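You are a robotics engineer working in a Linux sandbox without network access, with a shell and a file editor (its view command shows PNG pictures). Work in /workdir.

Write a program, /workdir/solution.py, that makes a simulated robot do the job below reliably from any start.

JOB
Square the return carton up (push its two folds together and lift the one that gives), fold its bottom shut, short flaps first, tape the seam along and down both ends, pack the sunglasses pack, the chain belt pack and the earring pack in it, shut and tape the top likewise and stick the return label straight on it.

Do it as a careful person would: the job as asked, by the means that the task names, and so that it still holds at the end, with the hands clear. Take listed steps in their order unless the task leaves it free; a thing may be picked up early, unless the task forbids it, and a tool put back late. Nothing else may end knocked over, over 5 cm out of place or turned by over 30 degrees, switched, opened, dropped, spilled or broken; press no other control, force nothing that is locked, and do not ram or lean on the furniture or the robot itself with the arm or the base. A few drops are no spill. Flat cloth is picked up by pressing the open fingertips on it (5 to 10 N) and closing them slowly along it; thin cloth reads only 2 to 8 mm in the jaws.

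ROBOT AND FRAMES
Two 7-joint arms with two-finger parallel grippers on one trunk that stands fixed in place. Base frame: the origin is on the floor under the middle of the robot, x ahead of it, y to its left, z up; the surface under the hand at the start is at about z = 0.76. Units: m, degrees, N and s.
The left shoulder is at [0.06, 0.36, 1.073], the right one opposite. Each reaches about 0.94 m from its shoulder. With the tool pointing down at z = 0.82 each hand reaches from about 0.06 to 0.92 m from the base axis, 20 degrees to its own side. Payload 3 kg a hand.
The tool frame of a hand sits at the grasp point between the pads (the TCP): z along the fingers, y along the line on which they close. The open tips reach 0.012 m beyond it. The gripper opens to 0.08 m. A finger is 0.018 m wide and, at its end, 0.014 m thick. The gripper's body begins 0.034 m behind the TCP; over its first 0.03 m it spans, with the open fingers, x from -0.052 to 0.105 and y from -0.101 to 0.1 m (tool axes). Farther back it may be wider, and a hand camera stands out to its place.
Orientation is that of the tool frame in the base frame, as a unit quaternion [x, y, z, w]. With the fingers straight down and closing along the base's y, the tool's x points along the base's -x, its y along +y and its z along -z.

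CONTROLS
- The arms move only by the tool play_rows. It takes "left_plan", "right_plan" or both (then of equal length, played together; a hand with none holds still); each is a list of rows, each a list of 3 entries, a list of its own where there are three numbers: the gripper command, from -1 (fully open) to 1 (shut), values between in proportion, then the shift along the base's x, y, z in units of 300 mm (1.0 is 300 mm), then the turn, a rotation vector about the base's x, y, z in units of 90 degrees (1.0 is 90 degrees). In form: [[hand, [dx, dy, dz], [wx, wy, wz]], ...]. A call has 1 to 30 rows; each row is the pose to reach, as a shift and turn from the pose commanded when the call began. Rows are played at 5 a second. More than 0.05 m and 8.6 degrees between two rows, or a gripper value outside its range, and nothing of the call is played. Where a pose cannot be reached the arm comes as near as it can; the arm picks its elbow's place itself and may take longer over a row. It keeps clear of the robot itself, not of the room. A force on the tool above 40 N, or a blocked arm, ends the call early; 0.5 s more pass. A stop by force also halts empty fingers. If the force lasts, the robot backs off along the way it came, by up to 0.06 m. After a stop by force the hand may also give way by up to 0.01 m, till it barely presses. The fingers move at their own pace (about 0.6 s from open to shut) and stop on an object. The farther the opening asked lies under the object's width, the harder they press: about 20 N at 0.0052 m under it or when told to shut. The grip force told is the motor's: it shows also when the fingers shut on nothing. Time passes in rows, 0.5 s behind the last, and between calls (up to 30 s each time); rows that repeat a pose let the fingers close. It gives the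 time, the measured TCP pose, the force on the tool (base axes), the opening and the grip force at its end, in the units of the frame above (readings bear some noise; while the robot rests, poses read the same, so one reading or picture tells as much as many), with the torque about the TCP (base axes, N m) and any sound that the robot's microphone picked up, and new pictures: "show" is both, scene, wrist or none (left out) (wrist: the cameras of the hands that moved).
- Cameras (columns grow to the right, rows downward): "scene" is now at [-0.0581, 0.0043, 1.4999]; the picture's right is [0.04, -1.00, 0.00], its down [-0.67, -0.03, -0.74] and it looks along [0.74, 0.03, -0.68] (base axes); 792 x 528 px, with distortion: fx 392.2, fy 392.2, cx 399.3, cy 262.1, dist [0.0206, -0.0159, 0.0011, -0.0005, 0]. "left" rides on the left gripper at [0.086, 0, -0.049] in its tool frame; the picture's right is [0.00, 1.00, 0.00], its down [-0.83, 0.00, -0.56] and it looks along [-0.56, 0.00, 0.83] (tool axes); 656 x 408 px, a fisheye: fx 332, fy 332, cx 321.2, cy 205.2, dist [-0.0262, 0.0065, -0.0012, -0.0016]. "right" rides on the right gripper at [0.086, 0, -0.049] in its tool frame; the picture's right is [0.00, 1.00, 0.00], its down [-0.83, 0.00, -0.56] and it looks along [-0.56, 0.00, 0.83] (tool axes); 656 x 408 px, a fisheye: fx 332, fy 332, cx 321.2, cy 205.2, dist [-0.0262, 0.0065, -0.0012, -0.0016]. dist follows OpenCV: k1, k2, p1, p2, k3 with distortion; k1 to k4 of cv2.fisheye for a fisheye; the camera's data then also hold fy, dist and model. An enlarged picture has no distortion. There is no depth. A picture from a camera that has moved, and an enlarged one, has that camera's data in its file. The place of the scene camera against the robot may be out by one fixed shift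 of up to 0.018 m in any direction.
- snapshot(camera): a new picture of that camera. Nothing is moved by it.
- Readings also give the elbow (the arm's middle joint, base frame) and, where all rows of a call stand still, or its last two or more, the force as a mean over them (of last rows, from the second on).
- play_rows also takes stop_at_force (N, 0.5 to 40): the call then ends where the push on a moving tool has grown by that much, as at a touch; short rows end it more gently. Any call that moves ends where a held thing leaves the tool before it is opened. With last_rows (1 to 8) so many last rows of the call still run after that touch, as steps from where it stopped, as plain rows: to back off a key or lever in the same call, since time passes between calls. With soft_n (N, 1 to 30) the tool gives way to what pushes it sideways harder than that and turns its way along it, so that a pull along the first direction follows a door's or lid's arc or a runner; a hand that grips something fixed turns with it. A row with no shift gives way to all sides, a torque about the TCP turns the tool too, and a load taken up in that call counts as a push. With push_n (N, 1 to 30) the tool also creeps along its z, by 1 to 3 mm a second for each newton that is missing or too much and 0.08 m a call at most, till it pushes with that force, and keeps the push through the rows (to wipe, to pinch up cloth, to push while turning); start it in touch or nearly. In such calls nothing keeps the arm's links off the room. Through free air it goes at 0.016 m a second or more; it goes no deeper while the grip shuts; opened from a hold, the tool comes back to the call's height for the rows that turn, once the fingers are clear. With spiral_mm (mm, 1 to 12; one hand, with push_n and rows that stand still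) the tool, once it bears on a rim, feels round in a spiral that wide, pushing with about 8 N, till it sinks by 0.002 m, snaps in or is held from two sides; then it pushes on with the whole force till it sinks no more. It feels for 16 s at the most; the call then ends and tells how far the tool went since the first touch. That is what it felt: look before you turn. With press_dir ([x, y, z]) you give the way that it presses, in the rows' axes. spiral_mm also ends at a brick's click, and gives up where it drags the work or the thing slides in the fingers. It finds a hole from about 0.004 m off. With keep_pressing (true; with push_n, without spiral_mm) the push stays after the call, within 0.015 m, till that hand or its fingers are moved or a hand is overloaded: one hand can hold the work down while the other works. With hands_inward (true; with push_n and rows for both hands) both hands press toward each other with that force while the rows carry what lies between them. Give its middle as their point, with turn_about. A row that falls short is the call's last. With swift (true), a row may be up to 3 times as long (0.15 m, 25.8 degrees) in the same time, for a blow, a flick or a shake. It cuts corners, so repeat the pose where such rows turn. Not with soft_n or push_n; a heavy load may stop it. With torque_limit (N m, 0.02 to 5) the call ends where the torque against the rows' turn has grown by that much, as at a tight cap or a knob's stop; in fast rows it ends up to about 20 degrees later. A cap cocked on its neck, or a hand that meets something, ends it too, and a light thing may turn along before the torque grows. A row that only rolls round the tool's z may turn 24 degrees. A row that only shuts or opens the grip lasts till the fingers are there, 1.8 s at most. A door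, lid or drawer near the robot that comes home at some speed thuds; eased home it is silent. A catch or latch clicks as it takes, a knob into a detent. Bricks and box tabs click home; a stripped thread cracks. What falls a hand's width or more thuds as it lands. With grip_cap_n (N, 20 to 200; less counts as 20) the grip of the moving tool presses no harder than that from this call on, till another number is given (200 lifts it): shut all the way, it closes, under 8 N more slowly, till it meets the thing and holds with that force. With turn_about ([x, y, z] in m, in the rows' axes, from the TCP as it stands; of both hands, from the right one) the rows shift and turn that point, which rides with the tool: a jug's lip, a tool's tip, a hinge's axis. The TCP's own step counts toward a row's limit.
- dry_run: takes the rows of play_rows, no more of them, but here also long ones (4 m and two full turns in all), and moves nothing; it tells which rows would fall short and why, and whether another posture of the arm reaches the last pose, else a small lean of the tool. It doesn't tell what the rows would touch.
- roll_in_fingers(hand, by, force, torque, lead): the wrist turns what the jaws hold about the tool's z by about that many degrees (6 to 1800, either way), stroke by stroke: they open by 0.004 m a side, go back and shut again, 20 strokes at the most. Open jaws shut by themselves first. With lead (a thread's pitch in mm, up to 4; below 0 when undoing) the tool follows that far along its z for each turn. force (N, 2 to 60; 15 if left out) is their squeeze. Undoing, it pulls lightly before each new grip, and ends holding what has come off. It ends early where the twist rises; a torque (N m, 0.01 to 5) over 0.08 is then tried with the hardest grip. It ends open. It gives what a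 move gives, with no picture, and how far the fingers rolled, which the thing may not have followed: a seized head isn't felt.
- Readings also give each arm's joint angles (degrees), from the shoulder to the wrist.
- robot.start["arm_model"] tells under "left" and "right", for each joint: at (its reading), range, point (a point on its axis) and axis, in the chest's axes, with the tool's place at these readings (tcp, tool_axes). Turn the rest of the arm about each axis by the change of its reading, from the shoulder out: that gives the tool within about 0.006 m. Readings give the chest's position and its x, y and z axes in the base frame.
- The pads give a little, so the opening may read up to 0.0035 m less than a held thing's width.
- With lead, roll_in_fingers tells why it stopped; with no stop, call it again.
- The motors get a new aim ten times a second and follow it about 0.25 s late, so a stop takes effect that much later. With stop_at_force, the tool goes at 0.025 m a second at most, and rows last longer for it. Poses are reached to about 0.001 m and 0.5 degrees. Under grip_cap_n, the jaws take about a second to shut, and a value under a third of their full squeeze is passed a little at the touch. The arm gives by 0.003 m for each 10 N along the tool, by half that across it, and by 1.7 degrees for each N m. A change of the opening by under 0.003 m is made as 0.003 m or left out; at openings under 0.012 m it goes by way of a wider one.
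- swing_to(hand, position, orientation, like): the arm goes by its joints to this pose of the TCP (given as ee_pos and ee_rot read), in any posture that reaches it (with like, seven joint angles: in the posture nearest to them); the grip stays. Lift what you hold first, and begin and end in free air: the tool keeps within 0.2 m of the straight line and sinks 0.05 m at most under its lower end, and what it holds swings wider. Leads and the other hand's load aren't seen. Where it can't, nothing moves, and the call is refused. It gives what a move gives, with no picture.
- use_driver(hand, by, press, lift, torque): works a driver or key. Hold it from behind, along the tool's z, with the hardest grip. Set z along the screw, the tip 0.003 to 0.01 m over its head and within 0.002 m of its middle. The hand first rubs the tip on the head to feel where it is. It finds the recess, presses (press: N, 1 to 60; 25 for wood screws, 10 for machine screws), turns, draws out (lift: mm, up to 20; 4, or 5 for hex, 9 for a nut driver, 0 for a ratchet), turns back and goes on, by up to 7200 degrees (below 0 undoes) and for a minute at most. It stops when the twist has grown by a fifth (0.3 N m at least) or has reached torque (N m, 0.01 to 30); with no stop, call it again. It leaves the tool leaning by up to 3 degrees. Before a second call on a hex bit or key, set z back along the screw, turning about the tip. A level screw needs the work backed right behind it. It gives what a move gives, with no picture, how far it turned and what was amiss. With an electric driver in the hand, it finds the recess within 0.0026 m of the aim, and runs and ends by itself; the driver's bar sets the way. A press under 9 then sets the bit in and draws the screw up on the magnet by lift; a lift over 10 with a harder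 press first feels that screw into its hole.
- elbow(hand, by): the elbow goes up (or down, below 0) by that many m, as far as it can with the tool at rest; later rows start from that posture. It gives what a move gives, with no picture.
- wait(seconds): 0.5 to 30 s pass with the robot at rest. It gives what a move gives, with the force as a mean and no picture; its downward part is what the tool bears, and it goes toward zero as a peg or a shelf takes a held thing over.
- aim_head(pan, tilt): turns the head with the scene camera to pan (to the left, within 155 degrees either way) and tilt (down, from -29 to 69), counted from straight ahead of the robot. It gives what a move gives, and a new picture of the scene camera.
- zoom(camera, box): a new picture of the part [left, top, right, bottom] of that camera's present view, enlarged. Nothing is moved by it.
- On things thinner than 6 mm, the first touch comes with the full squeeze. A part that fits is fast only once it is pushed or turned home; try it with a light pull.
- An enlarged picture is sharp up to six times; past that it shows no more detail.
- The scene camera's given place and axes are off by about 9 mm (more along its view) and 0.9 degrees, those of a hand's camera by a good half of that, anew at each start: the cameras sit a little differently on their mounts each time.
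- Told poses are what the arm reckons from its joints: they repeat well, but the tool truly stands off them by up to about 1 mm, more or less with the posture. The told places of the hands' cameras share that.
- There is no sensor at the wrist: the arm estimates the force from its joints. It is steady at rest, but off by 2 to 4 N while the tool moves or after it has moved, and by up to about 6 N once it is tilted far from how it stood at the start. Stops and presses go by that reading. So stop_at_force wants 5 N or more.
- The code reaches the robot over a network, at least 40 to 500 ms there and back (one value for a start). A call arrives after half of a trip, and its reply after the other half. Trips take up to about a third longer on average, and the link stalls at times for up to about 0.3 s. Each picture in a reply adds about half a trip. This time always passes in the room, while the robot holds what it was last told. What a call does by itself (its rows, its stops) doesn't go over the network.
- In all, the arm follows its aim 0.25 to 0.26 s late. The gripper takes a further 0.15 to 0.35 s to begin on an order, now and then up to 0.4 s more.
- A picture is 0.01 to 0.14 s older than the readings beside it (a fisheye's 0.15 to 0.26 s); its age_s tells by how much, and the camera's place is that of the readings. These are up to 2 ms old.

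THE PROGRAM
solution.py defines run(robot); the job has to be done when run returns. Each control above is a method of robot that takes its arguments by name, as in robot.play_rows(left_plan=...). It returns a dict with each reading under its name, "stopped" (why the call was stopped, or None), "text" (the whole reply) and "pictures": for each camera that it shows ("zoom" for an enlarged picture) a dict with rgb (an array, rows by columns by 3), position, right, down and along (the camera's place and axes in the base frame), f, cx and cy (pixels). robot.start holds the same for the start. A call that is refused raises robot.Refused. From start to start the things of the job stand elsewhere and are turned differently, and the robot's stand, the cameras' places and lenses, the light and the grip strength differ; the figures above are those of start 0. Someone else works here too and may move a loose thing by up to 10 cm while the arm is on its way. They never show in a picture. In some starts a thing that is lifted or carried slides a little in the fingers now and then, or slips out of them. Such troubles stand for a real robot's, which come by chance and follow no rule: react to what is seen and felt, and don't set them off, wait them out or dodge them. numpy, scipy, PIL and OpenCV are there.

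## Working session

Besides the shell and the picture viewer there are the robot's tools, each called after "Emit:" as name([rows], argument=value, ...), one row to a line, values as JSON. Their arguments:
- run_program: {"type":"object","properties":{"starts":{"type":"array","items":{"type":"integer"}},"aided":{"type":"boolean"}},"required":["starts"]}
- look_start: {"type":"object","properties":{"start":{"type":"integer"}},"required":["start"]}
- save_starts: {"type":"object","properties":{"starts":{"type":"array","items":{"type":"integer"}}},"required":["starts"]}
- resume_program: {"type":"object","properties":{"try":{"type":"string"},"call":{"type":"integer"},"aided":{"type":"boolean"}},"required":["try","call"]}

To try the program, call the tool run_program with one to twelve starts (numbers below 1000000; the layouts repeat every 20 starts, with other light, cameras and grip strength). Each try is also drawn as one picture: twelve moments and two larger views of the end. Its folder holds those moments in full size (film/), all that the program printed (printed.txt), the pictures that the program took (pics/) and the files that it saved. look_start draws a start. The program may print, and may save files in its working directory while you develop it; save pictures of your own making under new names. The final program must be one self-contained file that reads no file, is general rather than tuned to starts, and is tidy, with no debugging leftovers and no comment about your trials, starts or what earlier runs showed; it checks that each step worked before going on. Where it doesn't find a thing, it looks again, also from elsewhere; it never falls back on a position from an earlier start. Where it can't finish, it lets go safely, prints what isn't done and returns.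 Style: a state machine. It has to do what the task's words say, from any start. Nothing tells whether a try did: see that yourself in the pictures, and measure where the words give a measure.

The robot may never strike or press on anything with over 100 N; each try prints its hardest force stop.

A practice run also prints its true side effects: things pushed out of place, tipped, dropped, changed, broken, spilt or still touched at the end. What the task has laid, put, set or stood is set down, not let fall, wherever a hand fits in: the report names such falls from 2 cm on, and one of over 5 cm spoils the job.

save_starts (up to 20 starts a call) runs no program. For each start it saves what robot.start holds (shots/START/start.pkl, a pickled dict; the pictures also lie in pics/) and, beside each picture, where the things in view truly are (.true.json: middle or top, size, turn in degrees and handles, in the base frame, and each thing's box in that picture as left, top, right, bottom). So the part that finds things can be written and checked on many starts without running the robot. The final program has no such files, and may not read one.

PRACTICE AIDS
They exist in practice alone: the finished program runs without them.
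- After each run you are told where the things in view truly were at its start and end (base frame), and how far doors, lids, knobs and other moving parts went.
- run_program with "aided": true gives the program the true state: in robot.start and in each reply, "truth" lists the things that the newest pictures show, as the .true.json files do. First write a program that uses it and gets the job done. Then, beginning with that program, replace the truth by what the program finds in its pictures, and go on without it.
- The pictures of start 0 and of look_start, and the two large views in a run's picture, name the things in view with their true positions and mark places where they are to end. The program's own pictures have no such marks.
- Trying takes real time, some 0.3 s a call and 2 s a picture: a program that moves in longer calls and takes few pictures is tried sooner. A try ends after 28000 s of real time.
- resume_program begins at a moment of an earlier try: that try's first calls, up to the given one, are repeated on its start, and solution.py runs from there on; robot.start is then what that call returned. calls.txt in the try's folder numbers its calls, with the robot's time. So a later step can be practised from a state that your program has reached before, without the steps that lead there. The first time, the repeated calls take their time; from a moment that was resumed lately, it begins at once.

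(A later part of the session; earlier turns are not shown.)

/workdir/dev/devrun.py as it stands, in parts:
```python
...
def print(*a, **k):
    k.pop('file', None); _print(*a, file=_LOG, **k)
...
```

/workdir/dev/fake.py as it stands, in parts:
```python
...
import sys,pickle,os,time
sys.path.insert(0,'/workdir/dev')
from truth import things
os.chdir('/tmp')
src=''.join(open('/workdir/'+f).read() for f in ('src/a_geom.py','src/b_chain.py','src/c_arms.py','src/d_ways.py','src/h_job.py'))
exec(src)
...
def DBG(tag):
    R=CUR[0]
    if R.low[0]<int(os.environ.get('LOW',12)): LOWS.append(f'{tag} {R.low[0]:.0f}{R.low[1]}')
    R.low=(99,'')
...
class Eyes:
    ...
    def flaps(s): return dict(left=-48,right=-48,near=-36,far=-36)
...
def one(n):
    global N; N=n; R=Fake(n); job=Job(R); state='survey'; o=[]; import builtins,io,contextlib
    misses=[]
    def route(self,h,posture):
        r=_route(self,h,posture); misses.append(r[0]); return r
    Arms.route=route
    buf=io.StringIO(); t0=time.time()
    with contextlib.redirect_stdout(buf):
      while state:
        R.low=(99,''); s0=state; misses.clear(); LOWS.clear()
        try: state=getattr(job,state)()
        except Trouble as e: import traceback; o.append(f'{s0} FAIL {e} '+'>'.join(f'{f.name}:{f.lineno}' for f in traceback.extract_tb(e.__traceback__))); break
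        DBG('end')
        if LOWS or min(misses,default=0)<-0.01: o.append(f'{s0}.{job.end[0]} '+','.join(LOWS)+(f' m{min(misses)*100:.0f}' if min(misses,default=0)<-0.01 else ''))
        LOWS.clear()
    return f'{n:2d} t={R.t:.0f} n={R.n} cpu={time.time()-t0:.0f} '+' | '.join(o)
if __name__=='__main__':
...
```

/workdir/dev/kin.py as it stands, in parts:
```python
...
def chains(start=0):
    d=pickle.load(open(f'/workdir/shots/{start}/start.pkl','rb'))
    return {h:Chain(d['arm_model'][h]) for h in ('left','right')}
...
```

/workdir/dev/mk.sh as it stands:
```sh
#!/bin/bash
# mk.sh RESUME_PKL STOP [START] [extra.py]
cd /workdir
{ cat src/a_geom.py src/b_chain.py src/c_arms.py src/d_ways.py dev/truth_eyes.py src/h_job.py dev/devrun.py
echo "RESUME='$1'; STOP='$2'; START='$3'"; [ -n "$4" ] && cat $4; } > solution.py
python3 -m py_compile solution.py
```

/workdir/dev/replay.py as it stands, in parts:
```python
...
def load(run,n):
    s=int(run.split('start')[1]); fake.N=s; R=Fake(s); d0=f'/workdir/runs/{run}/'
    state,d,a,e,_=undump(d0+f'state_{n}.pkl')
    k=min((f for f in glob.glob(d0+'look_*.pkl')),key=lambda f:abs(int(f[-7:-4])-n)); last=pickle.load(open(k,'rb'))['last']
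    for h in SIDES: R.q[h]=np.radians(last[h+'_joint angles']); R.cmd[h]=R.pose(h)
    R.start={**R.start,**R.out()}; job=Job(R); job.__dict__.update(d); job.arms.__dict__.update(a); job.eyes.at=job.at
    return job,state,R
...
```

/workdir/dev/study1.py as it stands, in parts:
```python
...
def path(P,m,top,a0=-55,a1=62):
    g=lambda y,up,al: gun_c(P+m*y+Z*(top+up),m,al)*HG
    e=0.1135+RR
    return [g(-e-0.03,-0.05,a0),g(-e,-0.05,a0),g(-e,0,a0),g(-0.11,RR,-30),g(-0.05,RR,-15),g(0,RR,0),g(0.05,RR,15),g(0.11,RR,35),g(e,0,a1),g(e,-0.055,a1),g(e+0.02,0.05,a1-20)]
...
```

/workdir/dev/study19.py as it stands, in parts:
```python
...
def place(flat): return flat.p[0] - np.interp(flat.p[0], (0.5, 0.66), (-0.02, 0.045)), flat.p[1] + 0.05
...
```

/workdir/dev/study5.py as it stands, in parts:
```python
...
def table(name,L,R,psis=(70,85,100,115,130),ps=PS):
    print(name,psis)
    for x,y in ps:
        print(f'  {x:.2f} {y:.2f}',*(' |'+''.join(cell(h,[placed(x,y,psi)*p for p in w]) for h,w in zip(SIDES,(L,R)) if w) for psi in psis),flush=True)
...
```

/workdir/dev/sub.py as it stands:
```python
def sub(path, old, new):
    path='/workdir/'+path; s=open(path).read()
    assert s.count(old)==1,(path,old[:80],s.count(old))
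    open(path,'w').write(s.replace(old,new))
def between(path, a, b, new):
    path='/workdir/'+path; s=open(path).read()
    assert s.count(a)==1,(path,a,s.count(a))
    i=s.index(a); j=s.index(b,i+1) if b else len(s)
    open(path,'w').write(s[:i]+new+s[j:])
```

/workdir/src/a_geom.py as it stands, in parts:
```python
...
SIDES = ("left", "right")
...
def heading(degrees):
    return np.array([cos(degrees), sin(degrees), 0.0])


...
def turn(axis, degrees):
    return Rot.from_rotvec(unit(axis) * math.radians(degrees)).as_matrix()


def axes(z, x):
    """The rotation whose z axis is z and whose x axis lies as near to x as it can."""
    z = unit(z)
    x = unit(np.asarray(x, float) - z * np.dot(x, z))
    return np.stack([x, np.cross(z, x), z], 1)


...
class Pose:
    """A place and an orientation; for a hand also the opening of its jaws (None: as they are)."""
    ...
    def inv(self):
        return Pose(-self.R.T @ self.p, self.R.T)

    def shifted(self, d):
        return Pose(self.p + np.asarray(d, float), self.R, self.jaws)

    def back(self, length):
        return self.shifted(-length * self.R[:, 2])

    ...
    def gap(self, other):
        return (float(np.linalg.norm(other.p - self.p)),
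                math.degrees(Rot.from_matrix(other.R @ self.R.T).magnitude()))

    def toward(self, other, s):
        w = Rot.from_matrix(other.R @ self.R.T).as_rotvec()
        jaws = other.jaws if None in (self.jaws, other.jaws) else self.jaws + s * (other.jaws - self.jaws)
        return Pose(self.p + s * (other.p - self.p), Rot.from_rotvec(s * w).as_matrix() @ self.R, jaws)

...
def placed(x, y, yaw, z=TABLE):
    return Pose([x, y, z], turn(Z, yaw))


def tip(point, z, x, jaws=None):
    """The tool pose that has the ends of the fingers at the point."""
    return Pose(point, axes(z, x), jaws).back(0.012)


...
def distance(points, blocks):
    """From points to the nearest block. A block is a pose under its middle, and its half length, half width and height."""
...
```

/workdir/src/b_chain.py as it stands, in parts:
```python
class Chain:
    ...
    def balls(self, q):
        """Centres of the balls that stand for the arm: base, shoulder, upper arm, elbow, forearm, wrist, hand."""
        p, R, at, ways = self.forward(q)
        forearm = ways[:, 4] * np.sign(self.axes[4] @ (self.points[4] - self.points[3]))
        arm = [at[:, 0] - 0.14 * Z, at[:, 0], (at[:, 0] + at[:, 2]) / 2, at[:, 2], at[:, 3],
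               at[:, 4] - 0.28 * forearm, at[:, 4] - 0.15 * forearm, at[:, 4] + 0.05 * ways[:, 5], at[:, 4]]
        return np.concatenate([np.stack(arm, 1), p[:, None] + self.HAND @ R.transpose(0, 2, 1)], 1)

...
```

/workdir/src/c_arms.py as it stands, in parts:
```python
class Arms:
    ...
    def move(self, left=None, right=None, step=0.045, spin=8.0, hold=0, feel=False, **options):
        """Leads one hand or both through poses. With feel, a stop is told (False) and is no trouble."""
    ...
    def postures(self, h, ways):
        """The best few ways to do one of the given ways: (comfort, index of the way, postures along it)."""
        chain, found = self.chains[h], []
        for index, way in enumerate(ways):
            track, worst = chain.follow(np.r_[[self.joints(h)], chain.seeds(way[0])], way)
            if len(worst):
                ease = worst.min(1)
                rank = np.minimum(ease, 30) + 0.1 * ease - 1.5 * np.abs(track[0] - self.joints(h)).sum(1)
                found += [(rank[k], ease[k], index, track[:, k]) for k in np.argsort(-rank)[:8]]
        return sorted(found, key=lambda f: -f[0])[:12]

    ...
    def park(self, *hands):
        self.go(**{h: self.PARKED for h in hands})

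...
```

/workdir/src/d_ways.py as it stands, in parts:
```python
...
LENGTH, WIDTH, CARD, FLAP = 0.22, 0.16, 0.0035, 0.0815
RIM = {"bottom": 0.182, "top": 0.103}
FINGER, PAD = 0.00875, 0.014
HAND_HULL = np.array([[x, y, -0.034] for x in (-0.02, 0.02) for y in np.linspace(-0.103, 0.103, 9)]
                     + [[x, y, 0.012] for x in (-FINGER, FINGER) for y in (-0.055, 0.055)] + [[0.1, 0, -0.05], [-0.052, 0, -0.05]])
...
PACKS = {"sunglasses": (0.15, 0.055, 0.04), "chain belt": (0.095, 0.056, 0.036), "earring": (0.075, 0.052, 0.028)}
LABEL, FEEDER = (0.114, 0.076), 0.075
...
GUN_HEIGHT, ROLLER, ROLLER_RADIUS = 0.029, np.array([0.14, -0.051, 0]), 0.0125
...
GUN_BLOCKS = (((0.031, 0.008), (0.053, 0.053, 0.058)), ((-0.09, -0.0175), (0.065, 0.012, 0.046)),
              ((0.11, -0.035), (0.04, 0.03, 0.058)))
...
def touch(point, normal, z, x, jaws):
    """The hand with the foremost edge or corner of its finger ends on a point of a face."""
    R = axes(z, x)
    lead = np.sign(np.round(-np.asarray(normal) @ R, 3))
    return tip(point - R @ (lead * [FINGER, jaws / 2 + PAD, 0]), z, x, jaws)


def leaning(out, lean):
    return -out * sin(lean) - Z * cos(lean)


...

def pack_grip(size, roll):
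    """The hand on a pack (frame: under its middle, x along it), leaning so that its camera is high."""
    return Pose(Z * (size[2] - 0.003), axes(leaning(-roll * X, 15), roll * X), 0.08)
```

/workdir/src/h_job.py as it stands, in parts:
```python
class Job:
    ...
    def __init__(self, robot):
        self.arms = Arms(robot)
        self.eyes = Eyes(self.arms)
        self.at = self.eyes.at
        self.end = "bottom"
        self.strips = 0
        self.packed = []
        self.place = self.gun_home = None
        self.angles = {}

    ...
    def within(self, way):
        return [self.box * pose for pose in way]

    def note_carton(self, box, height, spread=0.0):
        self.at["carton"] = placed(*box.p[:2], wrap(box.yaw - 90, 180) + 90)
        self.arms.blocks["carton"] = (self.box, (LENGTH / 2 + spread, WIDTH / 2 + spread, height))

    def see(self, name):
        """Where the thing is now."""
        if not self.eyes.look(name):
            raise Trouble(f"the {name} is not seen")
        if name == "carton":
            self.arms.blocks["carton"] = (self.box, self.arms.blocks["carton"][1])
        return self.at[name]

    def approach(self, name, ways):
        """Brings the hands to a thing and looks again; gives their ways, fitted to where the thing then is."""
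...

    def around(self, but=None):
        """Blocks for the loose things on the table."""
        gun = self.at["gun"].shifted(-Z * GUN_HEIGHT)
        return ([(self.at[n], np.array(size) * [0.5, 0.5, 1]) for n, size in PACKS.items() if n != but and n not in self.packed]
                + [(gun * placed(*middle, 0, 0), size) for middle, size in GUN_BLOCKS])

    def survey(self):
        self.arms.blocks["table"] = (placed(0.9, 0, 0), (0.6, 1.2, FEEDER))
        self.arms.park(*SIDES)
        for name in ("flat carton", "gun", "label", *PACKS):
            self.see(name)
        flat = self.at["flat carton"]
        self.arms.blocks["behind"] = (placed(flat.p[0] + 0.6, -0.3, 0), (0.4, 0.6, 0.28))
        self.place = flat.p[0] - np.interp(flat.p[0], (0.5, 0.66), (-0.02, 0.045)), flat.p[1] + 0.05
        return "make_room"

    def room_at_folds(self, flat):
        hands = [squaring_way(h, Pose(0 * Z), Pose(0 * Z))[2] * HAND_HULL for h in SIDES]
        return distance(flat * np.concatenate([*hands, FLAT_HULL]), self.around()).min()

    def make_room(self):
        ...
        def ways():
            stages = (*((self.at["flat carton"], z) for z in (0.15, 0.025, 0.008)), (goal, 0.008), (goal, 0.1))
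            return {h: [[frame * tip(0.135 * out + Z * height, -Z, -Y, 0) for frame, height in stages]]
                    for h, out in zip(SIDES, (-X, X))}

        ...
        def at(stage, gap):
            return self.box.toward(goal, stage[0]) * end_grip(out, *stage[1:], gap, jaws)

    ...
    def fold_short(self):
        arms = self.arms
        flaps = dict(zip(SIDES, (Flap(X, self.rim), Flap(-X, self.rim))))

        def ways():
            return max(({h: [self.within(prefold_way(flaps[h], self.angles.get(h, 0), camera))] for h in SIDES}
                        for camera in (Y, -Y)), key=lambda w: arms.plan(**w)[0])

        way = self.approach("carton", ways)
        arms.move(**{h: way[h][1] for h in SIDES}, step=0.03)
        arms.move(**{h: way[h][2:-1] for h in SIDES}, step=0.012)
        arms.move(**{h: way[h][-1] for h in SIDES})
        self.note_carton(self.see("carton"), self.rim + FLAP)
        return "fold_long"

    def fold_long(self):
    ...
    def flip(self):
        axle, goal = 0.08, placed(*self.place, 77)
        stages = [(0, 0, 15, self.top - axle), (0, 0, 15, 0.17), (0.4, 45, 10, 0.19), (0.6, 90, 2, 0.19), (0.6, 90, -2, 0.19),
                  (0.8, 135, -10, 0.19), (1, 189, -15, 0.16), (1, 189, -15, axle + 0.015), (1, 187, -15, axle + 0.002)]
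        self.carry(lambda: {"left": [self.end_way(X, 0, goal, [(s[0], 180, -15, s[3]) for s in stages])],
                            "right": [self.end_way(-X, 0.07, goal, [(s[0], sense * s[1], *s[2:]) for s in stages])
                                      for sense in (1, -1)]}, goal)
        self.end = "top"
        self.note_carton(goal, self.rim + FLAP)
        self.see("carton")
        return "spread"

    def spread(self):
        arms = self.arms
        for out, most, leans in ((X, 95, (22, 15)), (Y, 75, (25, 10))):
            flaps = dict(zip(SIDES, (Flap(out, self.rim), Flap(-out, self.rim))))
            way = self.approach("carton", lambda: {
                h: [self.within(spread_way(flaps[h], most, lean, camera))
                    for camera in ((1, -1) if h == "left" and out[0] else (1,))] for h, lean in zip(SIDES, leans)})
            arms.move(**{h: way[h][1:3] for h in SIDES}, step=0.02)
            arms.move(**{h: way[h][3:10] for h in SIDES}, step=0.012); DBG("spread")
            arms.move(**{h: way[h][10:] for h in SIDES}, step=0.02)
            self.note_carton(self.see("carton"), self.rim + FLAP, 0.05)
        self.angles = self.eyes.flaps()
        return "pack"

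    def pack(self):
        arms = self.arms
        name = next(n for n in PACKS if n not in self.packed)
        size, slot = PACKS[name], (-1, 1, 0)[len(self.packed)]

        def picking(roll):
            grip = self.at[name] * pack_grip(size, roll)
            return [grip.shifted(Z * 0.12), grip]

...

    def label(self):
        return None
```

```bash
cd /workdir; cat > /tmp/e.py <<'E'
import sys; sys.path.insert(0,'/workdir/dev')
from sub import *
between('src/d_ways.py','HAND_HULL = ','FLAT_HULL','''HAND_HULL = np.array([*itertools.product((-0.019, 0.019), np.linspace(-0.102, 0.102, 11), (-0.034, -0.075, -0.115)),
                      *itertools.product((-FINGER, FINGER), (-0.055, 0.055), (0.012, -0.015)),
                      *itertools.product((-0.052, 0.11), (-0.015, 0.015), (-0.05, -0.08))])
''')
between('src/d_ways.py','def pack_grip',None,'''def pack_grips(size):
    """Hands on a pack (frame: under its middle, x along it), leaning so that the camera is high."""
    return [Pose(Z * (size[2] - 0.003), turn(X, tilt) @ axes(leaning(-roll * X, 15), roll * X), 0.08)
            for tilt in (0, 8, -8) for roll in (1, -1)]


def laying(hand, slot, camera):
    """The hand above the open carton and in it, at its left end (slot 1), its right end or its middle."""
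    tilt = 25 * slot if slot else -10 * (hand == "left")
    put = Pose([0.06 * slot, 0, 0.056 if slot else 0.046], turn(Y, -tilt) @ axes(leaning(-camera * Y, 15), camera * Y))
    return [put.shifted(Z * 0.2), put]
''')
sub('src/c_arms.py','''                ease = worst.min(1)
''','''                links = chain.balls(track.reshape(-1, 7))[:, 4:10].reshape(len(track), -1, 6, 3)
                clear = (distance(links, self.blocks.values()) - chain.RADII[4:10]).min((0, 2))
                ease = np.minimum(worst.min(1), 10 + 1000 * clear)
''')
between('src/h_job.py','    def around(','    def survey','''    def around(self, but=None):
        """Blocks for the things on the table."""
        gun = self.at["gun"].shifted(-Z * GUN_HEIGHT)
        blocks = [(self.at[n], np.array(size) * [0.5, 0.5, 1]) for n, size in PACKS.items() if n != but and n not in self.slots]
        blocks += [(gun * placed(*middle, 0, 0), size) for middle, size in GUN_BLOCKS]
        blocks += [(self.at["label"] * placed(0.0145, 0, 0, -FEEDER), (0.0715, 0.06, FEEDER + 0.001))]
        if self.end == "top":
            blocks += [(self.box, (0.174, 0.084, 0.16)), (self.box, (0.112, 0.134, 0.172))]
        return blocks

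''')
sub('src/h_job.py','self.packed = []','self.slots = {}')
between('src/h_job.py','    def pack(self)','    def label','''    def shove(self, name):
        """Slides a pack, with the fingertips on it, to where the hand has room to grip it."""
        arms, pack, size, blocks = self.arms, self.at[name], PACKS[name], self.around(name)
        outline = np.array([[x, y, 0.02] for x in np.linspace(-0.5, 0.5, 7) * size[0] for y in (-size[1] / 2, size[1] / 2)])
        shifts = itertools.product(np.linspace(-0.09, 0.03, 9), np.linspace(-0.075, 0.075, 11), range(-45, 46, 15))
        goals = [placed(*(pack.p[:2] + [x, y]), pack.yaw + a) for x, y, a in shifts if pack.p[0] + x > self.brink + size[0] / 2 or x >= 0]

        def room(frames, points):
            return distance(np.array([frame * points for frame in frames]), blocks).min(1)

        free = np.minimum(room(goals, outline), room([pack.toward(g, 0.5) for g in goals], outline) + 0.005)
        grip = np.max([room(goals, hand * HAND_HULL) for hand in pack_grips(size)[:2]], 0)
        goal = goals[np.argmax(np.minimum(np.minimum(free, grip), 0.016) - [np.dot(pack.gap(g), (0.04, 0.00004)) for g in goals])]
        hands = [tip(Z * (size[2] - 0.003), -Z, heading(a), 0.012) for a in range(0, 360, 30)]
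        clear = [min(0.008, room([pack.toward(goal, s) for s in (0, 0.5, 1)], hand * HAND_HULL).min()) for hand in hands]
        print("   shove", name, np.round(goal.p - pack.p, 3), round(goal.yaw - pack.yaw), round(min(room([goal], outline)[0], max(room([goal], hand * HAND_HULL)[0] for hand in pack_grips(size)[:2])), 3), round(max(clear), 3))

        def ways():
            stages = (*((self.at[name], z) for z in (0.12, 0.02, 0)), (goal, 0), (goal, 0.1))
            return {"left": [[(frame * hand).shifted(Z * z) for frame, z in stages]
                             for hand, c in zip(hands, clear) if c == max(clear)]}

        way = self.approach(name, ways)["left"]
        arms.move(left=way[1], step=0.03)
        arms.move(left=way[2], step=0.004, hold=1); DBG("on pack")
        arms.move(left=way[3], step=0.01, spin=4, hold=1)
        arms.move(left=way[4], step=0.03)
        self.at[name] = goal
        self.see(name)

    def pickings(self, name):
        """The ways to grip a pack that keep the hand clear of its neighbours; upright ones if there are any."""
        grips = [self.at[name] * grip for grip in pack_grips(PACKS[name])]
        clear = [distance(grip * HAND_HULL, self.around(name)).min() > 0.005 for grip in grips]
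        return [[grip.shifted(Z * 0.12), grip] for grip, free in zip(grips[:2] if any(clear[:2]) else grips, clear) if free]

    def pack(self):
        arms = self.arms
        name = next(n for n in PACKS if n not in self.slots)
        size = PACKS[name]
        if not self.pickings(name):
            self.shove(name)
            return "pack"

        def layings(h, slot):
            return [self.within(laying(h, slot, camera)) for camera in (1, -1)]

        def ease(h, ways):
            return max([found[1] for found in arms.postures(h, ways)], default=-99)

        slots = [s for s in (1, -1) if s not in self.slots.values()] or [0]
        h, slot = max(itertools.product(SIDES, slots), key=lambda c: min(ease(c[0], self.pickings(name)), ease(c[0], layings(*c))))
        arms.park(SIDES[h == "left"]); print("   pack", name, h, slot, round(ease(h, self.pickings(name))), round(ease(h, layings(h, slot))))
        pick = self.approach(name, lambda: {h: self.pickings(name)})[h]
        arms.move(**{h: pick[1].shifted(Z * 0.03)}, step=0.03)
        arms.move(**{h: pick[1]}, step=0.012, hold=1)
        arms.grip(**{h: 0}, hold=3); DBG("pack")
        arms.move(**{h: arms.aim[h].shifted(Z * 0.14)}, step=0.025)
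        arms.load[h] = [(pack_grips(size)[0].inv() * [s * size[0] / 3, 0, size[2] / 2], 0.04) for s in (-1, 1)]
        lay = self.approach("carton", lambda: {h: layings(h, slot)})[h]
        arms.move(**{h: lay[1].shifted(Z * 0.1)}, step=0.02)
        arms.move(**{h: lay[1]}, step=0.008, hold=1); DBG("in")
        arms.grip(**{h: size[1] + 0.01}, hold=3); DBG("released")
        arms.load[h] = []
        arms.move(**{h: lay[0]}, step=0.02)
        self.slots[name] = slot
        self.see("carton")
        if len(self.slots) < len(PACKS):
            return "pack"
        self.angles = self.eyes.flaps()
        return "fold_short"

''')
sub('src/h_job.py','''        self.place = flat.p[0] - np.interp''','''        self.brink = flat.p[0] - 0.13
        self.place = flat.p[0] - np.interp''')
sub('src/h_job.py','axle, goal = 0.08, placed(*self.place, 77)','axle, goal = 0.08, placed(self.place[0], self.place[1] - 0.03, 77)')
sub('src/h_job.py','''            self.note_carton(self.see("carton"), self.rim + FLAP, 0.05)
        self.angles''','''            self.note_carton(self.see("carton"), self.rim + FLAP)
        self.note_carton(self.box, self.rim + 0.06, 0.05)
        self.angles''')
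sub('dev/fake.py',"    return f'{n:2d} t","    if os.environ.get('SAY'): o.append(' '.join(buf.getvalue().split()))\n    return f'{n:2d} t")
E
python3 /tmp/e.py; export OMP_NUM_THREADS=1; time SAY=1 timeout 560 python3 dev/fake.py 2>&1 | cut -c1-420
```

```text
 0 t=405 n=153 cpu=8 fold_long.b held 10arms,first 6arms | spread.t spread 6arms | pack FAIL a pose is out of reach one:69>pack:955>approach:639>bring:321 | room 0.019030984567159112 pack sunglasses left 1 -99 37
 1 t=853 n=335 cpu=14 fold_long.b held 10arms,first 6arms | tape.b brought 7r6,top 3r6,cut 6r6,laid 8r6 | tape.b brought 7r6,top 3r6,cut 6r6,laid 8r6 | fold_long.t first 6arms | tape.t top 12rb | tape.t top -17rb,cut -10rb | room 0.01342719697675792 shove sunglasses [ 0.03 -0.015 0. ] 30 0.009 0.008 pack sunglasses left 1 43 37 shove chain belt [0. 0.03 0. ] 0 0.023 0.008 pack chain belt right -1 36 37 shove earring 
 2 t=407 n=153 cpu=7 fold_long.b held 10arms,first 6arms,creased 11lJ | tape.b brought 10r6,top 6r6,cut 10r6,laid 11r6 | tape.b top -16rb,cut -9rb | pack FAIL a pose is out of reach one:69>pack:955>approach:639>bring:321 | shove sunglasses [ 0. -0.06 0. ] 0 0.021 0.008 pack sunglasses left 1 -99 37
 3 t=815 n=316 cpu=14 square.b sq 12rJ | fold_long.b held 10arms,first 6arms | tape.b straddle 5l6,gun 8r6,brought 6r6,laid 6r6,taped 5lJ | tape.b gun 6r6,brought 6r6,laid 6r6,taped 7r6 | fold_long.t first 6arms | tape.t brought 9r6,corner 12r6,top 7r6,cut 9r6,laid -33r6,taped -34r6 | tape.t brought 9r6,corner 12r6,top 7r6,cut 9r6,laid -33r6,taped -34r6 | room 0.02342358700313084 shove sunglasses [ 0. -0.045 0. ] 0 0
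 4 t=758 n=290 cpu=13 fold_long.b held 10arms,first 6arms | tape.b taped 8lJ | spread.t spread 10arms | fold_long.t first 6arms | pack sunglasses left 1 35 36 pack chain belt right -1 52 37 pack earring right 0 33 42
 5 t=837 n=323 cpu=14 fold_long.b held 10arms,first 6arms | tape.b straddle 12l6,gun 7r6,brought 4r6,top 5r6,cut 8r6,laid 4r6,taped 8r6 | tape.b gun 7r6,brought 4r6,top 5r6,cut 8r6,laid 4r6,taped 8r6 | fold_long.t first 6arms | tape.t brought 10r6,top 9r6,cut 11r6,laid -31r6,taped -32r6 | tape.t brought 10r6,top 9r6,cut 11r6,laid -31r6,taped -32r6 | room 0.024904085634260397 shove sunglasses [0. 0. 0.] 45 0.021 0.008
 6 t=785 n=302 cpu=13 fold_long.b held 10arms,first 6arms | tape.b straddle 11lb,gun 11lb,brought 11lb,wall 11lb,leg 11lb,corner 11lb,top 11lb,cut 11lb,laid 11lb,taped 5lJ | fold_long.t first 6arms | tape.t straddle 12l6 | room 0.029069648585192325 pack sunglasses right 1 16 37 pack chain belt right -1 45 37 pack earring right 0 41 46
 7 t=802 n=309 cpu=13 fold_long.b held 10arms,first 6arms | tape.b top 8r6,cut 12r6 | tape.b top 8r6,cut 12r6 | fold_long.t first 6arms | room 0.02906964858519249 pack sunglasses left 1 40 36 pack chain belt right -1 49 37 pack earring right 0 28 46
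 8 t=821 n=314 cpu=13 fold_long.b held 10arms,first 6arms | tape.b straddle 3l6,gun 8l6,brought 8l6,wall 8l6,leg 8l6,corner 8l6,top 8l6,cut 8l6,laid 8l6,taped 8l6 | tape.b straddle 8lb,gun 8lb,brought 8lb,wall 8lb,leg 8lb,corner 8lb,top 8lb,cut 8lb,laid 8lb,taped 8lb | fold_long.t first 6arms,both 10rJ,creased 8rJ,clamp 11rJ | tape.t straddle 7l6,gun 8l6,brought 8l6,wall 8l6,leg 8l6,corner 8l6,top 8l6,cut 8l6,laid 8l
 9 t=834 n=329 cpu=14 fold_long.b held 10arms,first 6arms | tape.b gun 11r6,brought 8r6,top 10r6,laid 9r6,taped 11r6 | tape.b gun 11r6,brought 8r6,top 10r6,laid 9r6,taped 11r6 | pack.t in 12r4 | fold_long.t first 6arms | tape.t straddle 9l6 | room 0.0205958840511147 shove sunglasses [ 0.03 -0.03 0. ] 15 0.008 0.008 pack sunglasses right 1 -20 37 pack chain belt right -1 44 37 shove earring [-0.015 -0.03 0. ] -30 0.01
10 t=406 n=154 cpu=7 fold_long.b held 10arms,first 6arms,creased 11lJ | tape.b top 10r6 | tape.b top 10r6 | spread.t spread 2arms | pack FAIL a pose is out of reach one:69>pack:943>shove:924>approach:639>bring:321 | room 0.02705147282378538 shove sunglasses [ 0. -0.06 0. ] 0 0.025 0.008
11 t=791 n=307 cpu=13 fold_long.b held 10arms,first 6arms | spread.t spread 7arms | pack.t pack 9r4,in 6r4 | fold_long.t first 6arms | shove sunglasses [0. 0. 0.] 30 0.025 0.008 pack sunglasses right 1 -7 37 pack chain belt right -1 38 37 pack earring right 0 47 38
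12 t=846 n=326 cpu=13 fold_long.b held 10arms,first 6arms,creased 11lJ | tape.b top -0rb,cut 7rb | tape.b top -0rb,cut 7rb | spread.t spread 8arms | fold_long.t first 6arms | tape.t laid 12r6 | tape.t laid 12r6 | room 0.021702219478373926 shove sunglasses [ 0.03 -0.03 0. ] -30 0.02 0.008 pack sunglasses left 1 26 37 pack chain belt right -1 31 37 shove earring [0. 0. 0.] 30 0.024 0.008 pack earring left 0 34 12
13 t=813 n=314 cpu=13 fold_long.b held 10arms,first 6arms | tape.b gun 11r6,brought 8r6,top 7r6,cut 11r6,laid 8r6,taped 11r6 | tape.b gun 11r6,brought 8r6,top 7r6,cut 11r6,laid 8r6,taped 11r6 | fold_long.t first 6arms | tape.t top 12r6 | tape.t top 12r6 | room 0.021340521219427724 shove sunglasses [ 0. -0.015 0. ] 30 0.019 0.008 pack sunglasses left 1 41 37 pack chain belt right -1 48 37 pack earring right 0 40 46
14 t=436 n=166 cpu=8 fold_long.b held 10arms,first 6arms,creased 11lJ | spread.t spread 7arms | pack FAIL a pose is out of reach one:69>pack:955>approach:639>bring:321 | room 0.02916166621353198 shove sunglasses [ 0.03 -0.06 0. ] 0 0.014 0.008 pack sunglasses left 1 -99 37
15 t=806 n=309 cpu=13 fold_long.b held 10arms,first 6arms,creased 12lJ | tape.b brought 9r6,top 5r6,cut 8r6,laid 10r6 | tape.b top -14rb,cut -8rb | fold_long.t first 6arms | shove sunglasses [ 0. -0.045 0. ] 0 0.019 0.008 pack sunglasses left 1 2 37 pack chain belt right -1 41 37 shove earring [0. 0. 0.] -30 0.019 0.008 pack earring right 0 20 45
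16 t=783 n=301 cpu=13 fold_long.b held 10arms,first 6arms | tape.b top 11r6 | tape.b top 11r6 | fold_long.t first 6arms | tape.t straddle 9l6,gun 10l6,brought 10l6,wall 10l6,leg 10l6,corner 10l6,top 10l6,cut 10l6,laid 10l6,taped 10l6 | room 0.026696219933711834 pack sunglasses left 1 40 32 pack chain belt right -1 46 37 pack earring right 0 39 41
17 t=4 n=3 cpu=0 make_room FAIL a pose is out of reach one:69>make_room:689>approach:639>bring:321 | 
18 t=785 n=303 cpu=13 fold_long.b held 10arms,first 6arms | tape.b top 11r6 | tape.b top 11r6 | fold_long.t first 6arms | room 0.023820292339142006 pack sunglasses left 1 41 32 pack chain belt right -1 49 37 pack earring right 0 35 46
19 t=825 n=324 cpu=14 fold_long.b held 10arms,first 6arms | spread.t spread 4arms | pack.t pack 11r4,in 9r4 | fold_long.t first 6arms | tape.t taped 10lJ | room 0.02171667732661641 shove sunglasses [ 0. -0.03 0. ] 0 0.02 0.008 pack sunglasses right 1 -13 37 shove chain belt [0. 0. 0.] -30 0.025 0.008 pack chain belt right -1 44 37 pack earring right 0 44 42
real	1m56.644s
user	3m49.998s
sys	0m0.456s
```

```bash
cd /workdir; cat > /tmp/e.py <<'E'
import sys; sys.path.insert(0,'/workdir/dev')
from sub import *
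between('src/c_arms.py','                links = chain.balls','                rank = ','''                ease = worst.min(1)
                if "flaps" in self.blocks:
                    links = chain.balls(track.reshape(-1, 7))[:, 4:10].reshape(len(track), -1, 6, 3)
                    ease = np.minimum(ease, 10 + 1000 * (distance(links, [self.blocks["flaps"]]) - chain.RADII[4:10]).min((0, 2)))
''')
sub('src/h_job.py','''        self.note_carton(self.box, self.rim + 0.06, 0.05)
''','''        arms.blocks["flaps"] = (self.box, (0.17, 0.13, 0.165))
''')
sub('src/h_job.py','''        self.angles = self.eyes.flaps()
        return "fold_short"''','''        self.angles = self.eyes.flaps()
        del arms.blocks["flaps"]
        return "fold_short"''')
sub('src/h_job.py','placed(self.place[0], self.place[1] - 0.03, 77)','placed(self.place[0], self.place[1] - 0.03, 72)')
between('src/h_job.py','        grip = np.max([room','        print("   shove','''        grips = [np.minimum(room(goals, hand * HAND_HULL), [REACH - np.linalg.norm((g * hand).back(0.21).p - shoulder) for g in goals])
                 for hand in pack_grips(size)[:2]]
        worth = np.minimum(np.minimum(free, np.max(grips, 0)), 0.016)
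        goal = goals[np.argmax(worth - [np.dot(pack.gap(g), (0.04, 0.00006)) for g in goals])]
        hands = [touch(Z * (size[2] - 0.003), Z, leaning(heading(a), lean), heading(a), 0.012)
                 for a in range(0, 360, 30) for lean in (0, -18, 18)]
        clear = [room([pack.toward(goal, s) for s in (0, 0.5, 1)], hand * HAND_HULL).min() for hand in hands]
        hands = [hand for hand, c in zip(hands, clear) if c >= min(0.005, max(clear))]
        hands = sorted(hands, key=lambda hand: np.linalg.norm((pack * hand).back(0.21).p - shoulder))[:12]
''')
sub('src/h_job.py','''(frame * hand).shifted(Z * z) for frame, z in stages]
                             for hand, c in zip(hands, clear) if c == max(clear)]}''','''(frame * hand).shifted(Z * z) for frame, z in stages] for hand in hands]}''')
sub('src/h_job.py','''PACKS[name], self.around(name)
''','''PACKS[name], self.around(name)
        shoulder = arms.chains["left"].shoulder
''')
between('src/h_job.py','    def pickings','    def pack(','''    def pickings(self, name):
        """The ways to grip a pack that are in reach and keep the hand clear of its neighbours; upright ones if there are any."""
        grips, shoulder = [self.at[name] * grip for grip in pack_grips(PACKS[name])], self.arms.chains["left"].shoulder
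        clear = [distance(grip * HAND_HULL, self.around(name)).min() > 0.005 and np.linalg.norm(grip.back(0.21).p - shoulder) < REACH
                 for grip in grips]
        return [[grip.shifted(Z * 0.12), grip] for grip, free in zip(grips[:2] if any(clear[:2]) else grips, clear) if free]

''')
sub('src/d_ways.py','FINGER, PAD = 0.00875, 0.014','FINGER, PAD, REACH = 0.00875, 0.014, 0.775')
sub('dev/fake.py',"    return f'{n:2d} t","    if os.environ.get('ONLY'): o=[k for k in o if 'FAIL' in k or k.startswith(tuple(os.environ['ONLY'].split()))]\n    return f'{n:2d} t")
sub('dev/fake.py',"o.append(' '.join(buf.getvalue().split()))","o.append('say '+' '.join(l.replace('pack','').replace('sunglasses','S').replace('chain belt','C').replace('earring','E').strip() for l in buf.getvalue().splitlines() if 'room' not in l).replace('  ',' '))")
E
python3 /tmp/e.py; export OMP_NUM_THREADS=1; time ONLY="spread pack say" SAY=1 timeout 560 python3 dev/fake.py 2>&1 | cut -c1-300
```

```text
 0 t=813 n=313 cpu=13 say S left 1 31 35 C right -1 39 35 shove E [-0.03  0.015 0.  ] 0 0.019 0.024 E left 0 34 8
 1 t=872 n=341 cpu=14 say shove S [ 0.015 -0.015 0.  ] 30 0.009 0.016 S left 1 45 35 shove C [0.  0.045 0.  ] 0 0.028 0.024 C right -1 42 35 shove E [-0.015 0.   0.  ] -45 0.019 0.029 E right 0 32 44
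 2 t=825 n=318 cpu=13 pack.t pack 10rJ,in 11rJ | say shove S [ 0.03 -0.06 0. ] 15 0.018 0.026 S left 1 32 35 C right -1 39 35 shove E [-0.03 0.  0. ] 0 0.017 0.057 E right 0 10 44
 3 t=833 n=326 cpu=13 say shove S [ 0.  -0.045 0.  ] 0 0.017 0.043 S right -1 38 35 C right 1 46 35 E right 0 41 41
 4 t=783 n=303 cpu=12 say S left 1 38 35 C right -1 52 35 E right 0 33 42
 5 t=869 n=338 cpu=14 say shove S [ 0.03 -0.03 0. ] 15 0.016 0.038 S left 1 45 35 C right -1 46 35 shove E [-0.045 0.03  0.  ] 0 0.016 0.035 E left 0 25 31
 6 t=792 n=305 cpu=13 say S right -1 39 35 C right 1 45 35 E right 0 44 44
 7 t=812 n=315 cpu=13 say S left 1 40 35 C right -1 49 35 E right 0 28 43
 8 t=817 n=318 cpu=13 say shove S [ 0.  -0.03 0. ] 45 0.03 0.022 S right -1 47 35 C right 1 37 35 E right 0 26 43
 9 t=847 n=331 cpu=14 say shove S [ 0.03 -0.03 0. ] 15 0.01 0.02 S left 1 32 35 C right -1 52 35 shove E [ 0.  -0.075 0.  ] 0 0.027 0.008 E right 0 50 38
10 t=818 n=318 cpu=14 spread.t spread 10arms | say shove S [-0.015 -0.06  0.  ] 0 0.026 0.043 S left 1 33 31 C right -1 40 35 E right 0 35 44
11 t=815 n=320 cpu=14 spread.t spread 7arms | say shove S [0.015 0.015 0.  ] -30 0.02 0.029 S right -1 39 35 shove C [0.  0.015 0.  ] 0 0.017 0.036 C right 1 35 35 E right 0 47 44
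12 t=840 n=325 cpu=14 say shove S [ 0.  -0.03 0. ] -45 0.022 0.023 S left 1 42 35 C right -1 31 35 shove E [0. 0. 0.] 30 0.024 0.028 E left 0 34 11
13 t=835 n=324 cpu=13 say shove S [ 0.015 -0.045 0.  ] 0 0.018 0.029 S left 1 45 35 C right -1 48 35 E right 0 40 43
14 t=846 n=329 cpu=13 say shove S [ 0.015 -0.03  0.  ] 45 0.011 0.007 S left 1 40 35 C right -1 47 35 shove E [-0.045 -0.03  0.  ] 0 0.02 0.036 E right 0 28 44
15 t=821 n=320 cpu=13 say shove S [ 0.015 -0.045 0.  ] 15 0.018 0.034 S left 1 35 35 C right -1 41 35 shove E [-0.015 -0.03  0.  ] 0 0.024 0.045 E right 0 32 42
16 t=812 n=316 cpu=12 say S left 1 40 34 C right -1 46 35 E right 0 39 41
17 t=4 n=3 cpu=0 make_room FAIL a pose is out of reach one:69>make_room:690>approach:640>bring:322 | say 
18 t=808 n=313 cpu=12 say S left 1 41 33 C right -1 49 35 E right 0 35 44
19 t=810 n=320 cpu=13 say shove S [ 0.015 -0.03  0.  ] 15 0.02 0.043 S right 1 20 35 shove C [0.  0.03 0. ] 0 0.018 0.04 C right -1 51 35 E right 0 45 44
real	2m11.500s
user	4m9.884s
sys	0m0.420s
```

```bash
cd /workdir; cat > /tmp/e.py <<'E'
import sys; sys.path.insert(0,'/workdir/dev')
from sub import *
sub('src/h_job.py','''            return {h: [[frame * tip(0.135 * out + Z * height, -Z, -Y, 0) for frame, height in stages]]
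                    for h, out in zip(SIDES, (-X, X))}''','''            hands = {"left": touch(-0.135 * X, Z, leaning(heading(220), 15), heading(220), 0), "right": tip(0.135 * X, -Z, -Y, 0)}
            return {h: [[(frame * hands[h]).shifted(Z * height) for frame, height in stages]] for h in SIDES}''')
E
python3 /tmp/e.py; export OMP_NUM_THREADS=1; time LOW=8 SAY=1 timeout 560 python3 dev/fake.py 17 10 8 3 2>&1 | cut -c1-600
python3 - <<'E'
import pickle,sys
sys.path.insert(0,'/workdir/dev')
E
cat > dev/ex.py <<'E'
SEE=('taped','straddle','released','creased','first','held')
_undump=undump
def undump(p):
    s,d,a,e,z=_undump(p); d.pop('packed',0); d.setdefault('slots',{}); d.setdefault('brink',e['at']['flat carton'].p[0]-0.13); return s,d,a,e,z
E
dev/mk.sh /workdir/runs/050_start0/state_194.pkl label "" dev/ex.py
```

```text
17 t=833 n=328 cpu=14 fold_long.b first 6arms | spread.t spread 4arms | fold_long.t first 6arms | say shove S [-0.045 0.   0.  ] 30 0.019 0.023 S left 1 40 9 C right -1 32 35 shove E [-0.015 0.015 0.  ] 0 0.02 0.045 E right 0 34 44
10 t=824 n=321 cpu=14 fold_long.b first 6arms | fold_long.t first 6arms | say shove S [-0.015 -0.06  0.  ] 0 0.026 0.043 S left 1 33 31 C right -1 40 35 E right 0 35 44
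 8 t=823 n=321 cpu=14 fold_long.b first 6arms | tape.b straddle 3l6 | tape.b straddle 8lb,gun 8lb,brought 8lb,wall 8lb,leg 8lb,corner 8lb,top 8lb,cut 8lb,laid 8lb,taped 8lb | fold_long.t first 6arms | tape.t straddle 7l6,taped 7lJ | say shove S [ 0.  -0.03 0. ] 45 0.03 0.022 S right -1 47 35 C right 1 37 35 E right 0 26 43
 3 t=838 n=328 cpu=14 fold_long.b first 6arms | tape.b straddle 5l6,gun 6r6,brought 6r6,laid 6r6,taped 5lJ | tape.b gun 6r6,brought 6r6,laid 6r6,taped 7r6 | fold_long.t first 6arms | tape.t top 7r6,laid -33r6,taped -34r6 | tape.t top 7r6,laid -33r6,taped -34r6 | say shove S [ 0.  -0.045 0.  ] 0 0.017 0.043 S right -1 38 35 C right 1 46 35 E right 0 41 41
real	0m28.979s
user	0m55.984s
sys	0m0.236s
```

Emit:
resume_program(try="050_start0", call=194, aided=true)

```text
start 0: the program ran to its end; ended at 362 s after 9 calls; force stops 1, the hardest at 54 N; side effects: return gun is still touched; picture: runs/052_start0/film.png
truly, at the start (base frame, m): return carton middle [0.703, -0.091, 0.762], turned -103.0 degrees; sunglasses pack middle [0.819, 0.085, 0.78], turned -98.0 degrees; return carton inside top [0.66, -0.081, 0.843], turned -103.0 degrees; chain belt pack middle [0.629, 0.132, 0.778], turned 46.0 degrees; earring pack middle [0.68, 0.278, 0.774], turned 38.0 degrees; return label middle [0.787, 0.259, 0.835], turned -93.0 degrees; return carton back bottom flap middle [0.577, -0.226, 0.771], turned to 0.0 degrees (shut 90.0, open 0.0); return carton right bottom flap middle [0.574, -0.256, 0.765], turned to -0.0 degrees (shut 90.0, open 0.0); return carton back wall middle [0.666, -0.247, 0.771], turned to 178.0 degrees (shut 90.0, open 0.0); return carton front bottom flap middle [0.614, -0.07, 0.762], turned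 to 0.0 degrees (shut 90.0, open 0.0); return carton left bottom flap middle [0.625, -0.042, 0.768], turned to 0.0 degrees (shut 90.0, open 0.0); return carton left wall middle [0.71, -0.062, 0.768], turned to 2.0 degrees (shut 90.0, open 0.0); return carton back top flap middle [0.755, -0.268, 0.771], turned to 0.0 degrees (shut 90.0, open 0.0); return carton front top flap middle [0.792, -0.112, 0.762], turned to 0.0 degrees (shut 90.0, open 0.0); return carton left top flap middle [0.795, -0.082, 0.768], turned to 0.0 degrees (shut 90.0, open 0.0)
truly, at the end (base frame, m): return carton middle [0.719, -0.091, 0.891], turned 109.0 degrees; sunglasses pack middle [0.819, 0.085, 0.78], turned -98.0 degrees; return carton inside top [0.641, -0.118, 0.936], turned 109.0 degrees; chain belt pack middle [0.629, 0.132, 0.778], turned 46.0 degrees; return carton left wall middle [0.679, -0.224, 0.891], turned to 89.9 degrees (shut 90.0, open 0.0); return carton right wall middle [0.604, -0.013, 0.891], turned to 89.9 degrees (shut 90.0, open 0.0); return carton right top flap middle [0.604, -0.013, 0.804], turned to -0.0 degrees (shut 90.0, open 0.0); return carton left bottom flap middle [0.665, -0.185, 0.938], turned to 89.9 degrees (shut 90.0, open 0.0); return carton right bottom flap middle [0.618, -0.051, 0.938], turned to 89.9 degrees (shut 90.0, open 0.0); return carton left top flap middle [0.678, -0.223, 0.804], turned to 1.1 degrees (shut 90.0, open 0.0); blue tape gun middle [0.738, -0.379, 0.787], turned 64.0 degrees; return carton front bottom flap middle [0.68, -0.105, 0.942], turned to 90.2 degrees (shut 90.0, open 0.0); return carton back bottom flap middle [0.603, -0.132, 0.942], turned to 90.2 degrees (shut 90.0, open 0.0); return carton back wall middle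 [0.564, -0.146, 0.891], turned to 90.1 degrees (shut 90.0, open 0.0); return carton front top flap middle [0.718, -0.091, 0.8], turned to 1.1 degrees (shut 90.0, open 0.0); return carton back top flap middle [0.564, -0.146, 0.8], turned to -0.1 degrees (shut 90.0, open 0.0)
truly, parts that move: return carton back bottom flap turns from 90 (shut) to 0 (open) degrees: 0 at the start, 0 to 90.3 on the way, 90.2 at the end; return carton right bottom flap turns from 90 (shut) to 0 (open) degrees: -0 at the start, -0 to 90 on the way, 89.9 at the end; return carton back wall turns from 90 (shut) to 0 (open) degrees: 178 at the start, 90.1 to 178 on the way, 90.1 at the end; return carton front bottom flap turns from 90 (shut) to 0 (open) degrees: 0 at the start, 0 to 90.3 on the way, 90.2 at the end; return carton left bottom flap turns from 90 (shut) to 0 (open) degrees: 0 at the start, 0 to 90 on the way, 89.9 at the end; return carton left wall turns from 90 (shut) to 0 (open) degrees: 2 at the start, 2 to 89.9 on the way, 89.9 at the end; return carton back top flap turns from 90 (shut) to 0 (open) degrees: 0 at the start, -0.3 to 1.1 on the way, -0.1 at the end; return carton front top flap turns from 90 (shut) to 0 (open) degrees: 0 at the start, 0 to 1.4 on the way, 1.1 at the end
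FAILED in flip bottom Trouble('stopped in row 5 (right hand): the force on the tool passed its limit at 54 N (the readings are from after the stop); the commanded pose is n
```

```bash
cd /workdir; echo "SEE=('taped','straddle','released','creased','first','held')" > dev/ex.py; dev/mk.sh "" label "" dev/ex.py
```

```text
(no output)
```

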